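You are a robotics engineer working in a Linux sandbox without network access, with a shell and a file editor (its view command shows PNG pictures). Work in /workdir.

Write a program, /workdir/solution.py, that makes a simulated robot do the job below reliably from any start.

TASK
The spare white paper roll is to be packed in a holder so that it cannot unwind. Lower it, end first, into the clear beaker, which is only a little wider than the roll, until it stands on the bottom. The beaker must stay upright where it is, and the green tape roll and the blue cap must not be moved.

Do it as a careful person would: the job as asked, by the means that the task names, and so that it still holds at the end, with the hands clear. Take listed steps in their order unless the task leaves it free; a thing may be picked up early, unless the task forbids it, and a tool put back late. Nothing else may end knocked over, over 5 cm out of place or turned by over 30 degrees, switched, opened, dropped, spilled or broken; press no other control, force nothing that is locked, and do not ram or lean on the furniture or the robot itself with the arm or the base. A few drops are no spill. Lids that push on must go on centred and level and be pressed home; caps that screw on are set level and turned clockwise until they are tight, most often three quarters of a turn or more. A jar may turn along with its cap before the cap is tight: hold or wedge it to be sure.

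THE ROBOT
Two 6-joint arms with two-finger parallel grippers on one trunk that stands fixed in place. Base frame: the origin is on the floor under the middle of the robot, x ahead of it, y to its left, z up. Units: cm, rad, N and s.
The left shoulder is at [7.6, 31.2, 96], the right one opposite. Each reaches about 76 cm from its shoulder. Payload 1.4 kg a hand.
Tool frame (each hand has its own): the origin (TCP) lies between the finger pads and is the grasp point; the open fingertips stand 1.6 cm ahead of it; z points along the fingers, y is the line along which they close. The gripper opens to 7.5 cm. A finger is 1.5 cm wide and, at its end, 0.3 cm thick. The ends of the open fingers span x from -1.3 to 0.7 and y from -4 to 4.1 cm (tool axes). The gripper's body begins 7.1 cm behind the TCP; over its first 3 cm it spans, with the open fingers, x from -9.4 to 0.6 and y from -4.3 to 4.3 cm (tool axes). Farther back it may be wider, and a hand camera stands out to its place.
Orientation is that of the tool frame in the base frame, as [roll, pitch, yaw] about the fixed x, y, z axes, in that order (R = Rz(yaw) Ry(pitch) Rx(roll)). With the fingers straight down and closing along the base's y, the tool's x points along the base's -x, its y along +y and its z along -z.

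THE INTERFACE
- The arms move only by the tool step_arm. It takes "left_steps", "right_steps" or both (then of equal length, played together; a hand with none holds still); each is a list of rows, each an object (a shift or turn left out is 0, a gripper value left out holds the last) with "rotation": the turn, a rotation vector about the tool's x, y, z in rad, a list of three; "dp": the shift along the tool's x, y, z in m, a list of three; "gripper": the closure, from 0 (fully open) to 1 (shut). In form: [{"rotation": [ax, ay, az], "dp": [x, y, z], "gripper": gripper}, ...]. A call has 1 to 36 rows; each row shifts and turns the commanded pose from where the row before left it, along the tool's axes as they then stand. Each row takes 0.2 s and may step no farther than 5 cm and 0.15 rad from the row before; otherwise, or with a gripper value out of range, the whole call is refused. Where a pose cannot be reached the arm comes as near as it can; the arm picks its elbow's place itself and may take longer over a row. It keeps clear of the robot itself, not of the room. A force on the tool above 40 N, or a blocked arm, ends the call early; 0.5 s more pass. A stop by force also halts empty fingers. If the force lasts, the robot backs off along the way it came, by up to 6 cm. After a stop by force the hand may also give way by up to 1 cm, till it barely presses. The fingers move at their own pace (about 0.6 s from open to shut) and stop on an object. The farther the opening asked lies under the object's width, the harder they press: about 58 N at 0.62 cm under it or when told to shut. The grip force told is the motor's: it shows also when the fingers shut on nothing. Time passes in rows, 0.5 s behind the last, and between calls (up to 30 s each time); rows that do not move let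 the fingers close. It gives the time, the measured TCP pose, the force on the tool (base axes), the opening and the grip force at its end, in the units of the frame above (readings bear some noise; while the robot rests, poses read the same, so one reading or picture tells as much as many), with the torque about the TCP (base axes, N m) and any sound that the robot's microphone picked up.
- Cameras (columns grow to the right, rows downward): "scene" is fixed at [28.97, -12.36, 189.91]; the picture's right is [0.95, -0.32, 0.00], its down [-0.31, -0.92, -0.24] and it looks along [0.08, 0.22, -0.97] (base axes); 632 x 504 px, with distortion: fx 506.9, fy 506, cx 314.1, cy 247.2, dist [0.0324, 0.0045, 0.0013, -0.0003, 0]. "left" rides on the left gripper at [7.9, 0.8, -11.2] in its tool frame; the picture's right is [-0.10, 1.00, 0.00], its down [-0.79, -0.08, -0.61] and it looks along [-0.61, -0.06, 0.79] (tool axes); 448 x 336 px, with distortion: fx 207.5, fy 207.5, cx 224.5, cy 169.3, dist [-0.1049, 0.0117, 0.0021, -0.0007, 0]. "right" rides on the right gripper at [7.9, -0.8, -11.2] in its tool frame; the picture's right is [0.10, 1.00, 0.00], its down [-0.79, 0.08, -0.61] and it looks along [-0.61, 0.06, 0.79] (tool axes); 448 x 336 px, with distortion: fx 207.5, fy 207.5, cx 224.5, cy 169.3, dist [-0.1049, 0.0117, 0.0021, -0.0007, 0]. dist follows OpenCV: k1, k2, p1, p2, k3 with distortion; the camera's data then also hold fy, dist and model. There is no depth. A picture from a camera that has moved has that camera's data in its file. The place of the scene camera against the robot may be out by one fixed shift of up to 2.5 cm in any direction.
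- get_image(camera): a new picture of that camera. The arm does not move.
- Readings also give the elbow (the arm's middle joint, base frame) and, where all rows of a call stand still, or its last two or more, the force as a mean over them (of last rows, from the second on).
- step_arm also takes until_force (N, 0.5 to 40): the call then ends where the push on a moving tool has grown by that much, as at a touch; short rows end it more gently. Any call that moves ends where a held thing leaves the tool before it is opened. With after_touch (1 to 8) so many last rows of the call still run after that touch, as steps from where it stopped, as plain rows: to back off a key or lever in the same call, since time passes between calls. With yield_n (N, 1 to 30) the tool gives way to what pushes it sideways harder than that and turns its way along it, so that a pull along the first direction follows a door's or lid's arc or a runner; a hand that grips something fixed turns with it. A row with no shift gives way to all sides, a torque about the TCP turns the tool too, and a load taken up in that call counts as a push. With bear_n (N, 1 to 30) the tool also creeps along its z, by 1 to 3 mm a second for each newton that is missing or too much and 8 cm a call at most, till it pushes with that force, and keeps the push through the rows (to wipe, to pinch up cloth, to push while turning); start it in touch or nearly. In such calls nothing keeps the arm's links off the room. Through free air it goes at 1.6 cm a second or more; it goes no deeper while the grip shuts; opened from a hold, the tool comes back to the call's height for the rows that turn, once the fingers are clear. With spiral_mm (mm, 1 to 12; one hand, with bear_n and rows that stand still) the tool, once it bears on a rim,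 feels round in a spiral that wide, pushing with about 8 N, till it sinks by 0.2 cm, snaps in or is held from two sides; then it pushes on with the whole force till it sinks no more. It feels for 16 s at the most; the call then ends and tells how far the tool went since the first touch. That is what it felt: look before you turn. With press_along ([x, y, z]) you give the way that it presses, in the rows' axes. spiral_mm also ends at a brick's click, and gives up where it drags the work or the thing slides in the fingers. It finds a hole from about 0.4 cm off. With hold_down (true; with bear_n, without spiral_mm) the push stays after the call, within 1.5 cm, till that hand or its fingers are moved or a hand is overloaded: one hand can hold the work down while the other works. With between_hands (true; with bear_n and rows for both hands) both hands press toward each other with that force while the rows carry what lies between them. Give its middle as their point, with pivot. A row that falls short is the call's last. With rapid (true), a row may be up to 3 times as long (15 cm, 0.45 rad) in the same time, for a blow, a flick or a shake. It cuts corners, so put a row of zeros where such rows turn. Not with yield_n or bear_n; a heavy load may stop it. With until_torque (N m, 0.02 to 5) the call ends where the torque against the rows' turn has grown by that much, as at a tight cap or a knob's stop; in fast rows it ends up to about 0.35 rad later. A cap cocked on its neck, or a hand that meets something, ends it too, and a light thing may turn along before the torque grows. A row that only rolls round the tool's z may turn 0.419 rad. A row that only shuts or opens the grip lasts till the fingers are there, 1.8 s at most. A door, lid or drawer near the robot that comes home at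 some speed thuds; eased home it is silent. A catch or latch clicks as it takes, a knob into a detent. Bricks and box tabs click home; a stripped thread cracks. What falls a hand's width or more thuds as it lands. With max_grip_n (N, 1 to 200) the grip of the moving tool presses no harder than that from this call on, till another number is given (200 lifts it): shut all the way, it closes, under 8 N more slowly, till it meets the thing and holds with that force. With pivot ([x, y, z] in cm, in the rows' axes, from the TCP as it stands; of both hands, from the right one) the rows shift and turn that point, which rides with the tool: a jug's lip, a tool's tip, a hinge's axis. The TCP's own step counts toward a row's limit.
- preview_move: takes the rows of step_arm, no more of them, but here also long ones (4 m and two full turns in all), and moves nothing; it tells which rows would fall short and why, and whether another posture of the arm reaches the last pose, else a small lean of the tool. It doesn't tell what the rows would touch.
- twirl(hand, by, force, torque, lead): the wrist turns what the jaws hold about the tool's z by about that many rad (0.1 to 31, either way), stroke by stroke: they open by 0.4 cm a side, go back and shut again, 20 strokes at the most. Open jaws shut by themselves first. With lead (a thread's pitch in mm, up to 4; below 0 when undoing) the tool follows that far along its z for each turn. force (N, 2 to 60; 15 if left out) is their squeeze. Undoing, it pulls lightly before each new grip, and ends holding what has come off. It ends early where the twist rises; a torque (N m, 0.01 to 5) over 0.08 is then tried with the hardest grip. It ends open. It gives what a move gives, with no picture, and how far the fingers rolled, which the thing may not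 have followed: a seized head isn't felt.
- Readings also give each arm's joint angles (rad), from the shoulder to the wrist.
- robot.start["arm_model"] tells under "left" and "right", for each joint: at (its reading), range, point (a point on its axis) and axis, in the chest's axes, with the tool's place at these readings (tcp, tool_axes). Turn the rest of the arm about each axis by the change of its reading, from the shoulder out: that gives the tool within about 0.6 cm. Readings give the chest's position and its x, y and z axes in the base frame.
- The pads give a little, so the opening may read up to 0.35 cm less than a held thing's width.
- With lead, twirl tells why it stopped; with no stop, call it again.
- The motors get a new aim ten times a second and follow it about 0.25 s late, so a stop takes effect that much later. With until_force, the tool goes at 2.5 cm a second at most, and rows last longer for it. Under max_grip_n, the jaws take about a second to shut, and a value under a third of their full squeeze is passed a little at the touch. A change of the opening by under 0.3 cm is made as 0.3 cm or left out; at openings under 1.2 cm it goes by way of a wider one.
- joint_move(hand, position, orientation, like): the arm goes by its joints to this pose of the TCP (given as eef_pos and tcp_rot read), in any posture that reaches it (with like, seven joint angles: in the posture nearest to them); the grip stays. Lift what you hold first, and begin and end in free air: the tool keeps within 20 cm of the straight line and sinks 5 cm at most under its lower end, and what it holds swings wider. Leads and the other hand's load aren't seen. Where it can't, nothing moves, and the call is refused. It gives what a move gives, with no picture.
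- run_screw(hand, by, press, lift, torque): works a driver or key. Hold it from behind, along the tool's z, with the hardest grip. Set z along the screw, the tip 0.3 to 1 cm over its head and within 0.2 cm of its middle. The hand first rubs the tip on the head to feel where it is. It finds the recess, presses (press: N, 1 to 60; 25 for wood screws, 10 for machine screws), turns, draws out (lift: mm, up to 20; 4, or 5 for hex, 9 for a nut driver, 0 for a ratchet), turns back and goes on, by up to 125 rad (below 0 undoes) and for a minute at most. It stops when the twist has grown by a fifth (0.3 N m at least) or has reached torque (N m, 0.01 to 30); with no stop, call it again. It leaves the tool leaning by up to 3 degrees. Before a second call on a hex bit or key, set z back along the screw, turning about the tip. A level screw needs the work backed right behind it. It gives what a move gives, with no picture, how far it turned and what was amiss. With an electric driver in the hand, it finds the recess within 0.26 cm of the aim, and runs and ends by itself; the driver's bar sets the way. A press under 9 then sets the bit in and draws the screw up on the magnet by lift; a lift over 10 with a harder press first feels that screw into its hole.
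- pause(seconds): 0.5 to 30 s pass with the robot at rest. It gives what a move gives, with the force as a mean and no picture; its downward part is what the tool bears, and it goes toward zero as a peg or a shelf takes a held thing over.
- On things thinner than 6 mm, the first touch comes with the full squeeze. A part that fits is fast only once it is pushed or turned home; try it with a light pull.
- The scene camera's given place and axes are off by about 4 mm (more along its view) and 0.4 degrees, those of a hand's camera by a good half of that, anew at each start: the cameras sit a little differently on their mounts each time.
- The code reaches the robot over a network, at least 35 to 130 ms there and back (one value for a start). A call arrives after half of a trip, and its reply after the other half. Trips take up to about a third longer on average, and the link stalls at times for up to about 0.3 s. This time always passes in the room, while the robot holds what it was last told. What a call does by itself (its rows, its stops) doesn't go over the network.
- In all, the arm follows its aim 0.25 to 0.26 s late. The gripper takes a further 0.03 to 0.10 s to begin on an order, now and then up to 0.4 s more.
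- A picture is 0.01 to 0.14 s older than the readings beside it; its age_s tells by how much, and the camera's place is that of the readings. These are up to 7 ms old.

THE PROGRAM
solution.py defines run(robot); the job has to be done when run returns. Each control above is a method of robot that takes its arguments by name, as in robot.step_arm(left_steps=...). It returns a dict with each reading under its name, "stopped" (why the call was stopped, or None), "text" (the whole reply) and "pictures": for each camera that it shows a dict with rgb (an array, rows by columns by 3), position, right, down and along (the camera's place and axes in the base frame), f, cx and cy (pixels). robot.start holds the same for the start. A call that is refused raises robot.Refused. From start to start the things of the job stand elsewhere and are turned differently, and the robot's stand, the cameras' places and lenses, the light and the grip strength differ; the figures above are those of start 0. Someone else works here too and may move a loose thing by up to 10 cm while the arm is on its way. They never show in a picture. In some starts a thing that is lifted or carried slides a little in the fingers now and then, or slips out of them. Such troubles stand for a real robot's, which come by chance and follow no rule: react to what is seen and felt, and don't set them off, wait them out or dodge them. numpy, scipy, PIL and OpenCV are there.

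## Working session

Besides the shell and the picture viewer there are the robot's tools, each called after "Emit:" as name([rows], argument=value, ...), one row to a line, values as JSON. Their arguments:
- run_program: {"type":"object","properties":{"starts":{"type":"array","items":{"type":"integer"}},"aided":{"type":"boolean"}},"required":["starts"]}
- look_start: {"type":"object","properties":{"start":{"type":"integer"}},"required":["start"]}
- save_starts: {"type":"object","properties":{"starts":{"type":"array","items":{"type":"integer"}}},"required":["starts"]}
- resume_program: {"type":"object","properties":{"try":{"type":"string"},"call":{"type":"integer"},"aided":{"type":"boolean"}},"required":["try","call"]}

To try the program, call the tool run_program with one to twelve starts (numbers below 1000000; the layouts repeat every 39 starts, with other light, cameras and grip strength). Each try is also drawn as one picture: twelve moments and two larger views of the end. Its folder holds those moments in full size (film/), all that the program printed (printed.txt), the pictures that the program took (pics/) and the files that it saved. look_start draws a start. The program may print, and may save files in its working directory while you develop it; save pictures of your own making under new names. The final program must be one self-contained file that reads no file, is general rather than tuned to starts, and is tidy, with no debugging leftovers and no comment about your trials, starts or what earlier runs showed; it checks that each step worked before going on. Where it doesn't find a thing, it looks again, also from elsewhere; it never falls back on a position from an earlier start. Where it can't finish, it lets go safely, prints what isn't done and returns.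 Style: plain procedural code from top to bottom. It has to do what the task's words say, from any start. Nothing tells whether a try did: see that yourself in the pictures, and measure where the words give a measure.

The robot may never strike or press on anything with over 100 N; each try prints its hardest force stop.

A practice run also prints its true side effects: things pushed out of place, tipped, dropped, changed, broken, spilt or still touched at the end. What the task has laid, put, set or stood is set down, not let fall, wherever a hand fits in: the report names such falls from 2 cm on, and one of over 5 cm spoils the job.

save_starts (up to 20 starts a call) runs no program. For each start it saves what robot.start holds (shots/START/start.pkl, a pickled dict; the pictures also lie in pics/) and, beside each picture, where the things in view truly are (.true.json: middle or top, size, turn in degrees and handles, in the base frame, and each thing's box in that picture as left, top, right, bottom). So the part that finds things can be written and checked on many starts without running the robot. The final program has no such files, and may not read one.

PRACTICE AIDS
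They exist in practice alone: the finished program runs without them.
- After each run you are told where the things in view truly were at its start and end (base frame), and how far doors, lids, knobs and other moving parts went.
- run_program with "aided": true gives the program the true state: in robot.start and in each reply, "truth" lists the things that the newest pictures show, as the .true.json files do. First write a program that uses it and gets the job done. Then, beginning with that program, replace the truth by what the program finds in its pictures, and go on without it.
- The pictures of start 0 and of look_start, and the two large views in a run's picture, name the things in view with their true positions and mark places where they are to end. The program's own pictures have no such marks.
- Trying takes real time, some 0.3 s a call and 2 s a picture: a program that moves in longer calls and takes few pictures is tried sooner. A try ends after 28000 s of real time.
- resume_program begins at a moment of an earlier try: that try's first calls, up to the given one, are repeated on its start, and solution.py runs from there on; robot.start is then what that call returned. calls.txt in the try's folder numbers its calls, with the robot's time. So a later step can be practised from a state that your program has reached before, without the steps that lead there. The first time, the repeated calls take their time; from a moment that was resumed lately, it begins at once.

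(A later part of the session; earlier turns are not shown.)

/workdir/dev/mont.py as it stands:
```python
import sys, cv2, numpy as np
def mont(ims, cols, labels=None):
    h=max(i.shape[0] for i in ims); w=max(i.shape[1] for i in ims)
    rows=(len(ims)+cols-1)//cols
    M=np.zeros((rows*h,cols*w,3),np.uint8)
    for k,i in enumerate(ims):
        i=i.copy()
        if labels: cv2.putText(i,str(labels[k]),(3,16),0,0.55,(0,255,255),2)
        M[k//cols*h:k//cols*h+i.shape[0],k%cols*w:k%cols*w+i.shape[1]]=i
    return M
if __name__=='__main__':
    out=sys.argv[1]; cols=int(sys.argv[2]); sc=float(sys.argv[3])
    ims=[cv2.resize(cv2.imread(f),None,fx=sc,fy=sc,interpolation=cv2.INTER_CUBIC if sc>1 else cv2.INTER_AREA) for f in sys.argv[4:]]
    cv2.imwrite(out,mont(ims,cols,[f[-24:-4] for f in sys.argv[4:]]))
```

View /workdir/dev/m.png

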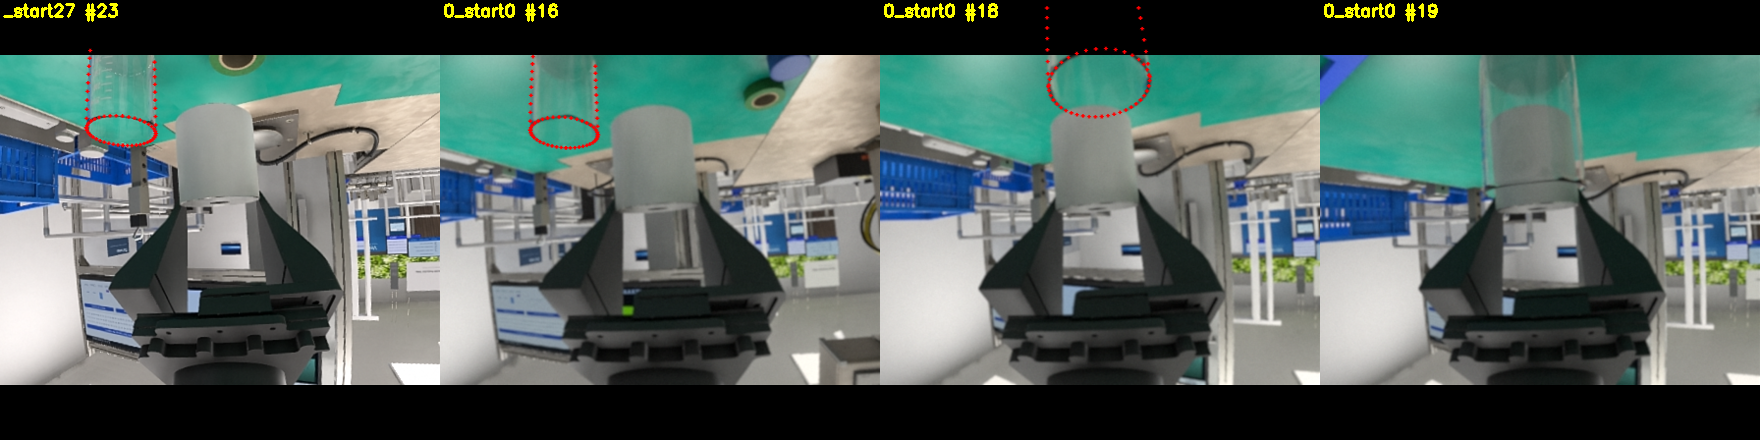

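```bash
cd /workdir; ls; ls dev runs; cat dev/core.py
```

```text
dev
pics
runs
shots
solution.py
start0
dev:
b.png
build.sh
core.py
crops.py
e1.py
e2.py
e3.py
e4.py
e5.py
e6.py
f1.py
f2.py
f3.py
f4.py
geo.py
ho.py
k2.py
k3.py
k4.py
kin.py
lib.py
m.png
m2.png
mont.py
r.png
rep.sh
show.py
t_hand.py
t_scene.py
vis.py
wrap.py

runs:
003_start14
004_start27
005_start27
005_start3
006_start3
007_start27
008_start0
008_start27
009_start0
009_start8
010_start0
010_start27
"""Lower the paper roll, end first, into the beaker.

Lengths are in cm, the hand's pitch (below level) in degrees, joint angles in rad.
"""
import cv2
import numpy as np
from scipy.spatial.transform import Rotation

UP = np.array([0.0, 0.0, 1.0])

# The things of the job.
BENCH_Z = 90.0
ROLL_R, ROLL_H = 2.75, 5.7
RIM_R, WALL_R, RIM_Z, FLOOR_Z = 3.42, 3.45, BENCH_Z + 9.5, BENCH_Z + 0.4

# The arm: link lengths, joint limits and the angle by which friction holds each joint back.
UPPER_ARM, FOREARM, WRIST, ELBOW_STRAIGHT = 26.4, 25.22, 7.4, 0.2402
WRIST_TO_TCP = np.array([4.4, 0.0, 16.63])
LOWEST = np.array([-2.0, -1.53, 0.3, -1.53, -1.53, -2.05])
HIGHEST = np.array([2.0, 2.05, 3.05, 1.53, 1.53, 2.05])
FRICTION = np.array([5, 11, 5.5, 5, 4, 5]) / 1000
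CLOSE_ENOUGH = np.array([1.5, 1.2, 2, 3, 5, 8]) / 1000
SWING_PLAY = 0.0027

# The hand, in the tool frame: the fingertips' corner, an open finger's outline, and balls round its parts.
TIP = np.array([0.55, 0.0, 1.6])
FINGER_EDGES = [[(0.55, 4.13, 1.4), (0.83, 4.34, -1.2), (1.02, 4.85, -3.0), (1.18, 5.33, -4.6)],
                [(-0.94, 3.75, 1.2), (-3.2, 3.75, -2.0)]]
HAND_BALLS = np.array([(0, y * s, z, r) for s in (-1, 1) for y, z, r in
                       ((3.9, 1, 0.8), (4.2, -2, 1.3), (4.8, -5.5, 1.6), (2, -8, 1.5))]
                      + [(8.3, 0, -12, 2.2), (5, 0, -14, 2), (-4.4, 0, -19, 4)])

GRIP_DEPTH = 1.15
BLURS = (2.2, 1.2, 0.6)


def unit(v):
    return v / np.linalg.norm(v, axis=-1, keepdims=True)


def turn(axis, degrees):
    return Rotation.from_rotvec(axis * np.radians(degrees)).as_matrix()


def basis(axis, forward):
    """Columns: forward (made square to the axis), left and the axis."""
    left = unit(np.cross(axis, forward))
    return np.column_stack([np.cross(left, axis), left, axis])


# ---------------------------------------------------------------- pictures

def make_view(picture):
    rgb = picture["rgb"].astype(np.float32)
    return {"images": {blur: cv2.GaussianBlur(rgb, (0, 0), blur) for blur in BLURS},
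            "clear": np.ones(rgb.shape[:2], np.float32),
            "position": np.array(picture["position"], float),
            "axes": np.array([picture["right"], picture["down"], picture["along"]], float),
            "focal": np.array([picture["f"], picture.get("fy", picture["f"])]),
            "centre": np.array([picture["cx"], picture["cy"]]),
            "dist": [float(k) for k in picture.get("dist", np.zeros(5))]}


def project(view, points):
    p = ((points - view["position"]) @ view["axes"].T).astype(np.float32)
    depth = np.maximum(p[..., 2], 0.1)
    x, y = np.clip(p[..., 0] / depth, -3, 3), np.clip(p[..., 1] / depth, -3, 3)
    k1, k2, p1, p2, k3 = view["dist"]
    r2 = x * x + y * y
    k = 1 + r2 * (k1 + r2 * (k2 + r2 * k3))
    u = x * k + 2 * p1 * x * y + p2 * (r2 + 2 * x * x)
    v = y * k + p1 * (r2 + 2 * y * y) + 2 * p2 * x * y
    return (np.stack([u, v], -1) * view["focal"] + view["centre"]).astype(np.float32)


def colours(view, blur, pixels):
    return cv2.remap(view["images"][blur], pixels, None, cv2.INTER_LINEAR, borderMode=cv2.BORDER_REPLICATE)


def across(view, blur, lines, reach):
    """The colours on and to either side of each piece of the lines, and whether that piece is in sight."""
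    pixels = project(view, lines)
    middle, along = (pixels[:, 1:] + pixels[:, :-1]) / 2, pixels[:, 1:] - pixels[:, :-1]
    normal = along[..., ::-1] * np.float32([reach, -reach]) / (np.linalg.norm(along, axis=-1, keepdims=True) + 1e-6)
    seen = cv2.remap(view["clear"], middle, None, cv2.INTER_LINEAR)
    return [colours(view, blur, spot) for spot in (middle - normal, middle, middle + normal)], seen


def strength(contrast):
    return np.log1p(np.maximum(contrast, 0) / 8)


def difference(a, b):
    return np.sqrt(((a - b) ** 2).mean(-1))


def edge(view, blur, lines):
    """How well each line runs along an edge of the picture."""
    (a, _, b), seen = across(view, blur, lines, blur + 0.3)
    return (strength(difference(a, b)) * seen).mean(1)


def facing_camera(view, centres, axes):
    """Directions toward and across the line of sight, square to each axis, and the camera's rise and distance."""
    to_camera = view["position"] - centres
    rise = (to_camera * axes).sum(-1, keepdims=True)
    flat = to_camera - rise * axes + 1e-6
    return unit(flat), np.cross(axes, unit(flat)), rise, np.linalg.norm(flat, axis=-1, keepdims=True)


def ring(centres, near, side, radius, angles):
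    angles = angles[..., None]
    return centres[:, None] + radius * (np.cos(angles) * near[:, None] + np.sin(angles) * side[:, None])


def roll_score(view, blur, centres, axes):
    """How much the picture looks like the roll at each of these poses."""
    near, side, rise, away = facing_camera(view, centres, axes)
    axes = np.where(rise < 0, -axes, axes)
    top, foot = centres + axes * ROLL_H / 2, centres - axes * ROLL_H / 2
    half, t = np.arccos(np.minimum(ROLL_R / away, 0.999)), np.linspace(-1, 1, 17)
    top_near, foot_near = (ring(end, near, side, ROLL_R, half * t) for end in (top, foot))
    top_far = ring(top, near, side, ROLL_R, np.pi + (np.pi - half) * t)
    s = np.linspace(0, 1, 17)[:, None]
    sides = [top_near[:, k, None] * s + foot_near[:, k, None] * (1 - s) for k in (0, -1)]
    facing = np.sin(np.arctan2(np.abs(rise) - ROLL_H / 2, away))[:, 0]
    face, wall = np.clip(facing / 0.1, 0, 1), np.clip((1 - facing ** 2) / 0.3, 0.1, 1)
    outline = (edge(view, blur, top_near) + face * edge(view, blur, top_far) + edge(view, blur, foot_near)
               + wall * sum(edge(view, blur, line) for line in sides)) / (2 + face + 2 * wall)

    # Its wall is plain and pale.
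    s = np.linspace(0.15, 0.85, 7)[:, None, None]
    grid = top_near[:, None, 3:-3:2] * s + foot_near[:, None, 3:-3:2] * (1 - s)
    c = colours(view, blur, project(view, grid.reshape(len(centres), -1, 3))).reshape(grid.shape)
    rough = strength(difference(2 * c[:, 1:-1], c[:, 2:] + c[:, :-2]) - 6).mean((1, 2))
    tint = (1 - c.min(-1) / (c.max(-1) + 10)).mean((1, 2))

    # Its end is white round a dark core.
    angles = np.linspace(0, 2 * np.pi, 10, endpoint=False)[None]
    paper = colours(view, blur, project(view, ring(top, near, side, 1.8, angles))).min((1, 2))
    core = colours(view, blur, project(view, top[:, None])).mean((1, 2))
    hole = np.clip(1 - core / (paper + 10), 0, 0.6) * np.clip(facing / 0.4, 0, 1)
    return outline + 1.5 * hole - wall * (0.6 * rough + 2 * np.maximum(tint - 0.35, 0))


def beaker_score(view, blur, centres, axes):
    """How much the picture looks like the beaker with its rim, a dark line, at each of these poses."""
    near, side, rise, away = facing_camera(view, centres, axes)
    rim = ring(centres, near, side, RIM_R, np.linspace(-np.pi, np.pi, 49)[None])
    (a, on, b), seen = across(view, blur, rim, 1.2 + 1.3 * blur)
    dark = np.minimum(a.mean(-1), b.mean(-1)) - on.mean(-1)
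    line = strength(dark) + 0.5 * strength(np.minimum(difference(a, on), difference(b, on)))
    ends = ring(centres, near, side, WALL_R, np.arccos(np.minimum(WALL_R / away, 0.999)) * [-1, 1])
    down = np.linspace(0.8, 8.5, 17)[:, None] * axes[:, None]
    wall = np.clip((0.7 - np.sin(np.arctan2(rise, away))[:, 0] ** 2) / 0.4, 0, 1)
    return ((line * seen + 0.5 * (1 - seen)).mean(1)
            + 0.25 * wall * sum(edge(view, blur, ends[:, k, None] - down) for k in (0, 1)))


def best_fit(score, spread, tries):
    """The numbers within about +-spread that score best, found on ever sharper pictures, and their score."""
    rng = np.random.default_rng(0)
    spread = np.array(spread, float)

    def rated(blur, x):
        return score(blur, x) - 0.05 * ((x / spread) ** 2).sum(1) - (np.abs(x) > 1.3 * spread).any(1)

    x = rng.uniform(-1, 1, (tries, len(spread))) * spread
    for blur, size, rounds in zip(BLURS, (200, 120, 60), (12, 18, 25)):
        s = np.concatenate([rated(blur, part) for part in np.array_split(x, len(x) // 2000 + 1)])
        keep = np.argsort(-s)[:size]
        x, s = x[keep], s[keep]
        for _ in range(rounds):
            lead = np.argsort(-s)[rng.integers(size // 3, size=size)]
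            a, b = rng.integers(size, size=(2, size))
            trial = (x + rng.uniform(0, 0.8, (size, 1)) * (x[lead] - x) + rng.uniform(0.1, 0.7, (size, 1)) * (x[a] - x[b])
                     + rng.normal(0, 0.004 * blur, x.shape) * spread)
            t = rated(blur, trial)
            x[t > s], s[t > s] = trial[t > s], t[t > s]
    return x[s.argmax()], s.max()


def fit_pose(score, view, centre, axis, shift, lean, tries=5000):
    """The centre, axis and score of the best fit near the given pose."""
    leans = basis(axis, view["axes"][0] + 0.01).T[:2]

    def poses(x):
        return centre + x[:, :3], unit(axis + x[:, 3:] @ leans)

    x, best = best_fit(lambda blur, x: score(view, blur, *poses(x)), [*np.broadcast_to(shift, 3), lean, lean], tries)
    centres, axes = poses(x[None])
    return centres[0], axes[0], best


def scan_bench(score, view, z, step):
    """The centre, axis and score of the best upright fit anywhere on the bench."""
    x, y = np.meshgrid(np.arange(35, 95, step), np.arange(-40, 56, step))
    spots = np.column_stack([x.ravel(), y.ravel(), np.full(x.size, z)])
    s = np.concatenate([score(view, BLURS[1], part, np.tile(UP, (len(part), 1)))
                        for part in np.array_split(spots, len(spots) // 2000 + 1)])
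    fits = []
    for _ in range(4):
        spot = spots[s.argmax()]
        s[np.linalg.norm(spots - spot, axis=1) < 4] = -np.inf
        fits.append(fit_pose(score, view, spot, UP, [0.8, 0.8, 0.01], 0.001, 400))
    return max(fits, key=lambda fit: fit[2])


def hide_roll(view, centre, axis):
    """Take what the roll covers out of sight."""
    forward, left, _ = basis(axis, view["axes"][0]).T
    ends = centre + np.outer([-0.5, 0.5], axis * ROLL_H)
    points = ring(ends, forward[None], left[None], ROLL_R, np.linspace(0, 2 * np.pi, 40)[None])
    cv2.fillConvexPoly(view["clear"], cv2.convexHull(project(view, points).reshape(-1, 2).round().astype(np.int32)), 0)
    view["clear"] = cv2.erode(view["clear"], np.ones((5, 5)))


# ---------------------------------------------------------------- the arm

def forward_kinematics(arm, q):
    fore, hand = q[1] + q[2] - ELBOW_STRAIGHT, q[1] + q[2] + q[3]
    out = 2 + UPPER_ARM * np.sin(q[1]) + FOREARM * np.sin(fore) + WRIST * np.sin(hand)
    up = UPPER_ARM * np.cos(q[1]) + FOREARM * np.cos(fore) + WRIST * np.cos(hand)
    axes = (Rotation.from_euler("ZY", [q[0], hand]) * Rotation.from_euler("XZ", [-q[4], q[5]])).as_matrix()
    return arm["root"] + [out * np.cos(q[0]), out * np.sin(q[0]), up] + axes @ WRIST_TO_TCP, axes


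def inverse_kinematics(arm, position, axes):
    """The joint angles for a pose of the tool; out of reach, the elbow comes out straight."""
    axes = axes @ arm["lean"].T
    wrist = position - axes @ WRIST_TO_TCP - arm["root"]
    swing = np.arctan2(wrist[1], wrist[0])
    local = Rotation.from_euler("z", -swing).as_matrix() @ axes
    hand = np.pi / 2 + np.arctan2(-local[2, 2], local[0, 2])
    under = np.array([np.cos(hand), 0, -np.sin(hand)])
    out, up = np.hypot(wrist[0], wrist[1]) - 2 - WRIST * np.sin(hand), wrist[2] - WRIST * np.cos(hand)
    bend = np.arccos(np.clip((out ** 2 + up ** 2 - UPPER_ARM ** 2 - FOREARM ** 2) / (2 * UPPER_ARM * FOREARM), -1, 1))
    shoulder = np.arctan2(out, up) - np.arctan2(FOREARM * np.sin(bend), UPPER_ARM + FOREARM * np.cos(bend))
    elbow = bend + ELBOW_STRAIGHT
    return np.array([swing, shoulder, elbow, hand - shoulder - elbow, np.arcsin(np.clip(local[1, 2], -1, 1)),
                     np.arctan2(-under @ local[:, 1], under @ local[:, 0])])


def reachable(arm, position, axes):
    q = inverse_kinematics(arm, position, axes)
    return bool(np.all(q > LOWEST + 0.08) and np.all(q < HIGHEST - 0.08))


def outward(arm, point):
    return unit((point - arm["root"]) * [1, 1, 0])


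def reading(arm, name):
    return np.array(arm["reply"][f"{arm['name']}_{name}"], float)


def joints(arm):
    r, side = reading(arm, "joint angles"), arm["side"]
    return np.array([arm["slack"] - side * r[0], r[1], r[3], r[4], side * (r[5] - np.pi / 2), -side * r[6]])


def tool_pose(arm):
    """The tool's pose, with the lean that its readings miss."""
    swing = Rotation.from_euler("z", arm["slack"]).as_matrix()
    return (arm["root"] + swing @ (reading(arm, "eef_pos") - arm["root"]),
            swing @ Rotation.from_euler("xyz", reading(arm, "tcp_rot")).as_matrix() @ arm["lean"])


def play(arm, rows):
    for first in range(0, len(rows), 36):
        before = joints(arm)[0]
        arm["reply"] = arm["robot"].step_arm(**{arm["name"] + "_steps": rows[first:first + 36]})
        arm["slack"] = np.clip(arm["slack"] + before - joints(arm)[0], -SWING_PLAY, SWING_PLAY)
        if arm["reply"]["stopped"]:
            arm["aim"] = joints(arm)
            raise RuntimeError(f"the {arm['name']} arm was stopped: {arm['reply']['stopped']}")


def move(arm, position, axes):
    """Go smoothly by the joints, aiming past the goal by the present sag and by each joint's friction."""
    goal, now = inverse_kinematics(arm, position, axes), joints(arm)
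    way = np.sign(goal - now) * (np.abs(goal - now) > CLOSE_ENOUGH)
    aim = np.clip(np.where(way, goal + arm["sag"] + way * FRICTION, arm["aim"]), LOWEST, HIGHEST)
    change = aim - arm["aim"]
    size = np.abs(change) @ [30, 20, 15, 12, 12, 10]
    t = np.linspace(0, 1, 3 + int(np.sqrt(size) + 0.6 * size))
    path = [forward_kinematics(arm, arm["aim"] + change * share) for share in t * t * (3 - 2 * t)]
    rows = [{"dp": (a.T @ (q - p) / 100).tolist(), "rotation": Rotation.from_matrix(a.T @ b).as_rotvec().tolist()}
            for (p, a), (q, b) in zip(path, path[1:])]
    arm["aim"] = aim
    play(arm, rows)
    missed = aim - way * FRICTION - arm["sag"] - joints(arm)
    arm["sag"] = np.clip(arm["sag"] + 0.6 * np.abs(way) * missed, -0.06, 0.06)


def settle(arm, position, axes, within=0.12):
    for _ in range(6):
        move(arm, position, axes)
        if np.linalg.norm(tool_pose(arm)[0] - position) < within:
            return
    if np.linalg.norm(tool_pose(arm)[0] - position) > within + 0.4:
        raise RuntimeError(f"the {arm['name']} hand doesn't get to its place")


def set_opening(arm, width):
    play(arm, [{"gripper": float(np.clip(1 - width / 7.5, 0, 1))}, {}])


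def hand_axes(axis, forward, pitch):
    """The tool's axes when it points forward, pitched down from the plane square to the axis."""
    return basis(axis, forward) @ turn(np.array([0.0, 1.0, 0.0]), 90 + pitch)


def rest_pose(arm):
    return arm["root"] + [28, 10 * arm["side"], 18], hand_axes(UP, unit(np.array([28, 10 * arm["side"], 0])), 55)


def wake(robot, name, side):
    """Raise an arm clear of the bench and return what is known about it."""
    arm = {"robot": robot, "name": name, "side": side, "root": np.array([6.0, 30.0 * side, 96.0]),
           "reply": robot.start, "lean": np.eye(3), "sag": np.zeros(6), "slack": 0.0, "held": None}
    position, axes = tool_pose(arm)
    view = make_view(robot.start["pictures"][name])
    arm["camera"] = axes.T @ (view["position"] - position), view["axes"] @ axes
    rise = max(102 - position[2], 0)
    count = int(rise / 2.5) + 1
    play(arm, [{"dp": (axes.T @ UP * rise / count / 100).tolist(), "gripper": 0}] * count)
    position, axes = tool_pose(arm)
    arm["reply"] = robot.joint_move(hand=name, position=position.tolist(), orientation=reading(arm, "tcp_rot").tolist())
    arm["aim"] = inverse_kinematics(arm, position, axes)
    move(arm, position * [1, 1, 0] + [0, 0, 113], hand_axes(UP, outward(arm, position), 60))
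    move(arm, *rest_pose(arm))
    return arm


# ---------------------------------------------------------------- looking

def scene_view(robot):
    return make_view(robot.get_image(camera="scene")["pictures"]["scene"])


def hand_view(arm):
    view = make_view(arm["robot"].get_image(camera=arm["name"])["pictures"][arm["name"]])
    (position, axes), (place, camera_axes) = tool_pose(arm), arm["camera"]
    view["position"], view["axes"] = position + axes @ place, camera_axes @ axes.T
    return view


def calibrate_camera(arm):
    """Find where the camera sits on its mount from the outline of the open fingers."""
    views = [make_view(arm["robot"].start["pictures"][arm["name"]]), hand_view(arm)]
    for view in views:
        view["position"], view["axes"] = arm["camera"]
    lines = np.array([[np.interp(np.linspace(0, len(corners) - 1, 25), range(len(corners)), k) for k in np.transpose(corners)]
                      for corners in FINGER_EDGES]).transpose(0, 2, 1)
    lines = np.concatenate([lines, lines * [1, -1, 1]])
    shift, _ = best_fit(lambda blur, x: np.mean([edge(view, blur, line - x[:, None]) for view in views for line in lines], 0),
                        [0.7, 0.7, 0.7], 1000)
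    arm["camera"] = arm["camera"][0] + shift, arm["camera"][1]


def viewing_pose(arm, target, pitch, below, aside, distance):
    """A pose whose camera has the target this far away, so many degrees below and aside of the picture's middle."""
    place, camera_axes = arm["camera"]
    ray = unit(np.array([np.tan(np.radians(aside)), -np.tan(np.radians(below)), 1])) @ camera_axes
    position = target
    for _ in range(4):
        axes = hand_axes(UP, outward(arm, position), pitch)
        position = target - axes @ (place + distance * ray)
    return position, axes


def level_by(arm, centre, axis, trust):
    """Correct the hand's lean by a thing known to stand upright, and return that thing's corrected centre."""
    position, axes = tool_pose(arm)
    righting = Rotation.from_rotvec(trust * np.cross(axis, UP)).as_matrix()
    arm["lean"] = arm["lean"] @ axes.T @ righting @ axes
    return position + righting @ (centre - position)


def find_roll(arm, centre, axis, shift, lean, view=None):
    centre, axis, score = fit_pose(roll_score, view or hand_view(arm), centre, axis, shift, lean)
    if score < 0.6:
        raise RuntimeError("the roll isn't where it was expected")
    return centre, axis


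def check_held(arm, shift):
    """Measure how the roll lies in the fingers; return the view, with the roll hidden."""
    if not 4.9 < reading(arm, "gripper_width") < 5.8:
        raise RuntimeError("the roll isn't in the fingers")
    view, (position, axes) = hand_view(arm), tool_pose(arm)
    centre, axis = find_roll(arm, position + axes @ arm["held"][0], axes @ arm["held"][1], shift, 0.12, view)
    arm["held"] = axes.T @ (centre - position), axes.T @ axis
    hide_roll(view, centre, axis)
    return view


def grip_pitch(arm):
    axis = arm["held"][1]
    return np.degrees(np.arctan2(-axis[2], -axis[0]))


# ---------------------------------------------------------------- planning

def grip_pose(centre, axis, forward, pitch, depth):
    """The tool's pose with the fingertips this deep past the end of the roll that the axis points to."""
    axes = hand_axes(axis, forward, pitch)
    return centre + (ROLL_H / 2 - depth) * axis + 0.6 * basis(axis, forward)[:, 0] - axes @ TIP, axes


def planned_hold(pitch, depth):
    position, axes = grip_pose(np.zeros(3), UP, np.array([1.0, 0.0, 0.0]), pitch, depth)
    return -axes.T @ position, axes.T @ UP


def lowering_pose(arm, held, rim, height):
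    """The tool's pose with the roll's foot this high over the rim, tilted as little as the reach allows; or None."""
    forward = outward(arm, rim)
    sunk = max(-height, 0) / 2
    for tilt in np.arange(0, 9 if height < 0 else 12, 0.5):
        axis = turn(np.cross(UP, forward), -tilt) @ UP
        axes = basis(axis, forward) @ basis(held[1], UP).T
        position = rim + (height + sunk) * UP + (ROLL_H / 2 - sunk) * axis - axes @ held[0]
        if reachable(arm, position, axes):
            return position, axes
    return None


def can_lower(arm, held, rim, spare):
    return all(lowering_pose(arm, held, rim + spare * outward(arm, rim) + UP, height) for height in (0.8, -0.1))


def room_from_beaker(position, axes, rim):
    points = position + HAND_BALLS[:, :3] @ axes.T - rim
    beside, above = np.hypot(points[:, 0], points[:, 1]) - RIM_R - 0.4, points[:, 2]
    return (np.hypot(np.maximum(beside, 0), np.maximum(above, 0)) - HAND_BALLS[:, 3]).min()


def plan_pick(arm, roll, rim):
    """The direction, pitch and depth of the grip: one that serves the beaker too, else one for handing over."""
    direct = [(pitch, GRIP_DEPTH) for pitch in (40, 35, 31) if can_lower(arm, planned_hold(pitch, GRIP_DEPTH), rim, 2.5)]
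    direct = direct or [(pitch, GRIP_DEPTH) for pitch in (31,) if can_lower(arm, planned_hold(pitch, GRIP_DEPTH), rim, 1.2)]
    for room in (2.5, 1.0):
        for pitch, depth in direct + [(pitch, 2.0) for pitch in (55, 50, 45, 40, 35)] + [(30, 1.2), (25, GRIP_DEPTH)]:
            for heading in (0, -15, 15, -30, 30, -45, 45, -60, 60):
                forward = turn(UP, heading) @ outward(arm, roll)
                position, axes = grip_pose(roll, UP, forward, pitch, depth)
                if all(reachable(arm, position + shift, axes) and room_from_beaker(position + shift, axes, rim) > room
                       for shift in (forward, 3 * UP - 3 * forward, 2 * UP)):
                    return forward, pitch, depth
    raise RuntimeError("the roll can't be reached")


# ---------------------------------------------------------------- the steps

def close_in(arm, centre, axis, forward, pitch, depth, upright):
    """Bring the open fingers round the roll's end by sight and grip it; return where the roll was."""
    for back, off, shift in ((3, depth + 2.5, 2.0), (0, depth + 1, 1.0), (0, 0, 0.7), (0, 0, 0.7), (0, 0, 0.7)):
        position, axes = grip_pose(centre, axis, forward, pitch, depth)
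        settle(arm, position + off * axis - back * forward, axes, 0.2 + 0.1 * off)
        centre, axis = find_roll(arm, centre, axis, shift, 0.04 + 0.05 * shift)
        if upright:
            centre, axis = level_by(arm, centre, axis, 0.4), UP
        if np.linalg.norm(grip_pose(centre, axis, forward, pitch, depth)[0] - tool_pose(arm)[0]) < 0.25:
            break
    position, axes = tool_pose(arm)
    arm["held"] = axes.T @ (centre - position), axes.T @ axis
    set_opening(arm, 6)
    set_opening(arm, 0)
    check_held(arm, 0.5)
    return centre


def rise_clear(arm):
    """Lift the hand straight up, and back as far as the reach demands, until a held roll clears the beaker."""
    position, axes = tool_pose(arm)
    for z in (position[2] + 1.5, 103, 111):
        if z > position[2]:
            position = position + (z - position[2]) * UP
            for _ in range(15):
                if not reachable(arm, position, axes):
                    position = position - outward(arm, position)
            move(arm, position, axes)


def pick(arm, roll, rim):
    """Take the roll by its top; return the rim's place as corrected by the hand camera."""
    position, axes = viewing_pose(arm, roll, 50, 18, 0, 30)
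    move(arm, position + 5 * UP, axes)
    move(arm, position, axes)
    seen = level_by(arm, *find_roll(arm, roll, UP, 4, 0.14), 0.9)
    forward, pitch, depth = plan_pick(arm, seen, rim + (seen - roll) * [1, 1, 0])
    position, axes = grip_pose(seen, UP, forward, pitch, depth)
    move(arm, position + 9 * UP - 6 * forward, axes)
    seen = close_in(arm, seen, UP, forward, pitch, depth, True)
    rise_clear(arm)
    check_held(arm, 0.6)
    return rim + seen - roll


def hand_over(giver, taker, rim):
    """Pass the roll in the air; the other hand takes its free end, as flatly as the beaker's distance demands."""
    pitch = next((pitch for pitch in range(35, 0, -5) if can_lower(taker, planned_hold(pitch + 5, GRIP_DEPTH), rim, 2)), 0)
    mirror = np.array([1, giver["side"], 1])
    centre, axis, forward = (mirror * v for v in ([53, -10, 117], unit(np.array([0.27, -0.82, -0.5])), [0.49, 0.57, -0.66]))
    axes = basis(-axis, -forward) @ basis(giver["held"][1], UP).T
    move(giver, centre - axes @ giver["held"][0], axes)
    move(giver, centre - axes @ giver["held"][0], axes)
    check_held(giver, 0.6)
    position, axes = grip_pose(centre, axis, forward, pitch, GRIP_DEPTH)
    standoff = position + 6 * axis - 7 * forward, axes
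    move(taker, *standoff)
    centre, axis = find_roll(taker, centre, axis, 4, 0.2)
    close_in(taker, centre, axis, forward, pitch, GRIP_DEPTH, False)
    set_opening(giver, 7.5)
    giver["held"] = None
    position, axes = tool_pose(taker)
    move(taker, position + 4 * axis - 2 * forward, axes)
    move(taker, *standoff)
    move(taker, *viewing_pose(taker, taker["root"] + [55, 5 * giver["side"], 8], 30, 22, 0, 24))
    move(giver, *rest_pose(giver))
    check_held(taker, 0.6)


def find_rim(arm, rim):
    """Measure the rim with the hand camera: first from one side, then from just behind the held roll."""
    pitch = max(grip_pitch(arm), 26)
    for below, aside, nearest, shift, lean, trust in ((25, -26 * arm["side"], 25, 3.5, 0.12, 0.9), (34, 0, 16.5, 1.2, 0.04, 0.5)):
        poses = [viewing_pose(arm, rim, pitch, below, aside, distance) for distance in np.arange(nearest, 45, 0.5)]
        pose = next((pose for pose in poses if reachable(arm, *pose) and (pose[0] + pose[1] @ arm["held"][0])[2] > rim[2] + 5), None)
        if pose is None:
            raise RuntimeError("the beaker is out of reach")
        move(arm, pose[0] + UP - outward(arm, rim), pose[1])
        settle(arm, *pose, 0.4)
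        rim, axis, score = fit_pose(beaker_score, check_held(arm, 0.6), rim, UP, shift, lean, 8000)
        if score < 1.1:
            raise RuntimeError("the beaker isn't where it was expected")
        rim = level_by(arm, rim, axis, trust)
    return rim


def lower_in(arm, rim):
    """Lower the roll until the fingers are level with the rim, and let it go."""
    centre, axis = arm["held"]
    edge_of_finger = TIP + np.array([[0, 0, 0], [0.26, 0, -2.5]])
    deepest = -ROLL_H / 2 - ((edge_of_finger - centre) @ axis).min()
    for height in (2.2, 1.6, 1.1, 0.6, 0, -0.7, *np.linspace(-1.5, deepest + 0.5, 4), deepest):
        pose = lowering_pose(arm, arm["held"], rim, height)
        if pose is None and height < 1:
            raise RuntimeError("the beaker is out of reach")
        if pose:
            settle(arm, *pose, 0.2 if height in (0.6, deepest) else 0.4)
    set_opening(arm, 5.95)
    arm["held"] = None
    set_opening(arm, 4.5)
    rise_clear(arm)
    set_opening(arm, 7.5)
    move(arm, *rest_pose(arm))


def run(robot):
    arms = [wake(robot, "left", 1), wake(robot, "right", -1)]
    for arm in arms:
        calibrate_camera(arm)
    for _ in range(3):
        try:
            view = scene_view(robot)
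            roll = scan_bench(roll_score, view, BENCH_Z + ROLL_H / 2, 0.7)[0]
            rim = scan_bench(beaker_score, view, RIM_Z, 0.4)[0]
            arm, other = arms
            rim = pick(arm, roll, rim)
            if not can_lower(arm, arm["held"], rim, 0.5) or ROLL_H / 2 - (TIP - arm["held"][0]) @ arm["held"][1] > 1.6:
                hand_over(arm, other, rim)
                arm = other
            lower_in(arm, find_rim(arm, rim))
            return
        except RuntimeError as trouble:
            print("TROUBLE", trouble)
            for arm in arms:
                if reading(arm, "gripper_width") > 4.9 and reading(arm, "gripper_width") < 5.8:
                    return
                set_opening(arm, 7.5)
                rise_clear(arm)
                move(arm, *rest_pose(arm))
```

```bash
cd /workdir; cat dev/wrap.py; cat dev/build.sh; cat dev/rep.sh; cat dev/show.py
```

```text
# ================= development wrapper =================
import pickle as _pk, traceback as _tb
np.set_printoptions(precision=2, suppress=True, linewidth=200)
_LOG = []; _S = {"truth": {}, "pic": None, "arms": {}}
class _Spy:
    def __init__(s, r): s._r = r; s.start = r.start; s.Refused = r.Refused
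    def __getattr__(s, n):
        f = getattr(s._r, n)
        def g(**k):
            r = f(**k)
            if n == "get_image":
                _S["truth"] = {t["name"]: t for t in r.get("truth", [])}; _S["pic"] = r["pictures"][k["camera"]]; _S["cam"] = k["camera"]
            else:
                _S["t"] = r.get("time")
                if "reach" in r["text"]: print("   !! reach", [l for l in r["text"].split("\n") if "reach" in l])
                if r.get("stopped"): print("   !! stopped", r["stopped"])
                snd = [l for l in r["text"].split("\n") if "sound" in l.lower() or "thud" in l]
                if snd: print("   !! sound", snd)
            return r
        return g
def _true(kind):
    T = _S["truth"]
    if kind == "roll_score" and "paper roll" in T: return np.array(T["paper roll"]["centre"], float)
    if kind == "beaker_score" and "lab beaker" in T:
        b = T["lab beaker"]; y = np.radians(b["yaw"]); return np.array(b["centre"]) + [.2 * np.cos(y), .2 * np.sin(y), 4.8]
def _wrap(name, after=None, before=None):
    f = globals()[name]
    def g(*a, **k):
        if before: before(*a, **k)
        r = f(*a, **k)
        if after: after(r, *a, **k)
        return r
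    globals()[name] = g
def _fit(r, score, view, centre, axis, shift, lean, tries=0):
    if tries == 400: return
    t = _true(score.__name__)
    print(f"  fit#{len(_LOG)} {_S['cam']} {score.__name__[:4]} s={r[2]:.2f} at", r[0], "moved", r[0] - centre, "daxis", r[1] - axis, "err", None if t is None else r[0] - t)
    _LOG.append(dict(kind=score.__name__, cam=_S["cam"], pic=_S["pic"], pos=view["position"], axes=view["axes"], clear=view["clear"] > .5, prior=(centre, axis, shift, lean), fit=r, truth=_S["truth"]))
_wrap("fit_pose", _fit)
def _scan(r, score, view, *a):
    t = _true(score.__name__); print(f"  scan#{len(_LOG)}", score.__name__, r, "err", None if t is None else r[0] - t)
    _LOG.append(dict(kind=score.__name__, cam=_S["cam"], pic=_S["pic"], pos=view["position"], axes=view["axes"], clear=view["clear"] > .5, prior=None, fit=r, truth=_S["truth"]))
_wrap("scan_bench", _scan)
_E = []
_wrap("move", lambda r, arm, p, a: _E.append(tool_pose(arm)[0] - p))
_wrap("settle", lambda r, arm, p, a, w=0: print("  settle", p, [round(float(np.linalg.norm(e)), 2) for e in _E], "first", _E[0], "last", _E[-1], "F", reading(arm, "force"), "q3 %.2f" % joints(arm)[2]), lambda *a: _E.clear())
_wrap("check_held", lambda r, arm, s: print("  held", arm["name"], arm["held"][0], "pitch %.1f depth %.2f w" % (grip_pitch(arm), ROLL_H / 2 - (TIP - arm["held"][0]) @ arm["held"][1]), reading(arm, "gripper_width"), "lean", np.degrees(Rotation.from_matrix(arm["lean"]).as_rotvec()), "t", _S["t"]))
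_wrap("plan_pick", lambda r, *a: print("  plan", r))
_wrap("calibrate_camera", lambda r, arm: print("  camera", arm["camera"][0]))
def _opening(arm, w):
    if 5.6 < w < 5.99 and "truth" in arm["robot"].start:
        v = hand_view(arm); r, b = _true("roll_score"), _true("beaker_score")
        _LOG.append(dict(kind="none", cam=_S["cam"], pic=_S["pic"], pos=v["position"], axes=v["axes"], truth=_S["truth"]))
        if r is not None and b is not None: print("  RELEASE roll-rim", r - b, "tilts", _S["truth"]["paper roll"]["tilt"], _S["truth"]["lab beaker"]["tilt"], "fall %.1f" % (r[2] - 93.25))
_wrap("set_opening", lambda r, arm, w: print("  opening", w, reading(arm, "gripper_width")), _opening)
for _n in ("pick", "hand_over", "find_rim", "lower_in", "close_in"):
    _wrap(_n, None, lambda *a, _n=_n: print("==", _n, _S.get("t")))
_run = run
def run(robot):
    try: _run(_Spy(robot))
    except Exception: _tb.print_exc(file=__import__("sys").stdout)
    _pk.dump(_LOG, open("log.pkl", "wb"))
#!/bin/sh
cd /workdir; cat dev/core.py dev/wrap.py > solution.py; python3 -c "import solution"
#!/bin/sh
# short report of runs matching a prefix
cd /workdir; for r in runs/$1*; do echo "## $r"; grep -E "RELEASE|TROUBLE|!!|== (pick|hand_over)|Error|plan|beak|held|NOTE" $r/printed.txt | sed 's/lean[^t]*t /t /; s/np.float64//g; s/array//g' | cut -c1-${2:-170}; done
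import sys,pickle;sys.path.insert(0,'dev')
from core import *
from mont import mont
def view_of(e):
    v=make_view(e['pic']);v['position'],v['axes']=e['pos'],e['axes']
    if 'clear' in e:v['clear']=e['clear'].astype(np.float32)
    return v
def outline(v,kind,c,a):
    c,a=c[None],a[None];near,side,rise,away=facing_camera(v,c,a);ang=np.linspace(-np.pi,np.pi,41)[None];s=np.linspace(0,1,10)[:,None]
    if kind=='roll_score':
        half=np.arccos(np.minimum(ROLL_R/away,.999));t=np.linspace(-1,1,17)
        A,B=[ring(c+k*a*ROLL_H/2,near,side,ROLL_R,half*t)[0] for k in(-1,1)]
        return np.vstack([A,B,A[0]*s+B[0]*(1-s),A[-1]*s+B[-1]*(1-s)])
    e=ring(c,near,side,WALL_R,np.arccos(np.minimum(WALL_R/away,.999))*[-1,1])[0]
    return np.vstack([ring(c,near,side,RIM_R,ang)[0],e[0]-9*s*a,e[1]-9*s*a])
def tile(e,fit=None,size=440,full=False):
    v=view_of(e);rgb=e['pic']['rgb'][...,::-1];fit=fit or e.get('fit')
    if fit is None or full: ctr,half=np.array([224,168.]),224
    if fit is not None:
        px=project(v,outline(v,e['kind'],fit[0],fit[1]))
        if not full: ctr=(px.min(0)+px.max(0))/2;half=max((px.max(0)-px.min(0)).max()*.5+25,45)
    S=size/2/half;M=np.array([[S,0,size/2-S*ctr[0]],[0,S,size/2-S*ctr[1]]])
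    im=cv2.warpAffine(np.ascontiguousarray(rgb),M,(size,size),flags=cv2.INTER_CUBIC)
    if fit is not None:
        for p in px@M[:,:2].T+M[:,2]: cv2.circle(im,(int(p[0]*8),int(p[1]*8)),10,(0,0,255),-1,cv2.LINE_AA,3)
    return im
if __name__=='__main__':
    import glob
    ims=[];lab=[];full='-f' in sys.argv
    for a in [a for a in sys.argv[1:] if a!='-f']:
        run,ks=a.split(':');L=pickle.load(open(glob.glob(f'runs/{run}/log.pkl')[0],'rb'))
        for k in (range(len(L)) if ks=='' else map(int,ks.split(','))): ims.append(tile(L[k],full=full));lab.append(f'{run[-8:]} #{k}')
    cv2.imwrite('dev/m.png',mont(ims,min(4,len(ims)),lab))
```

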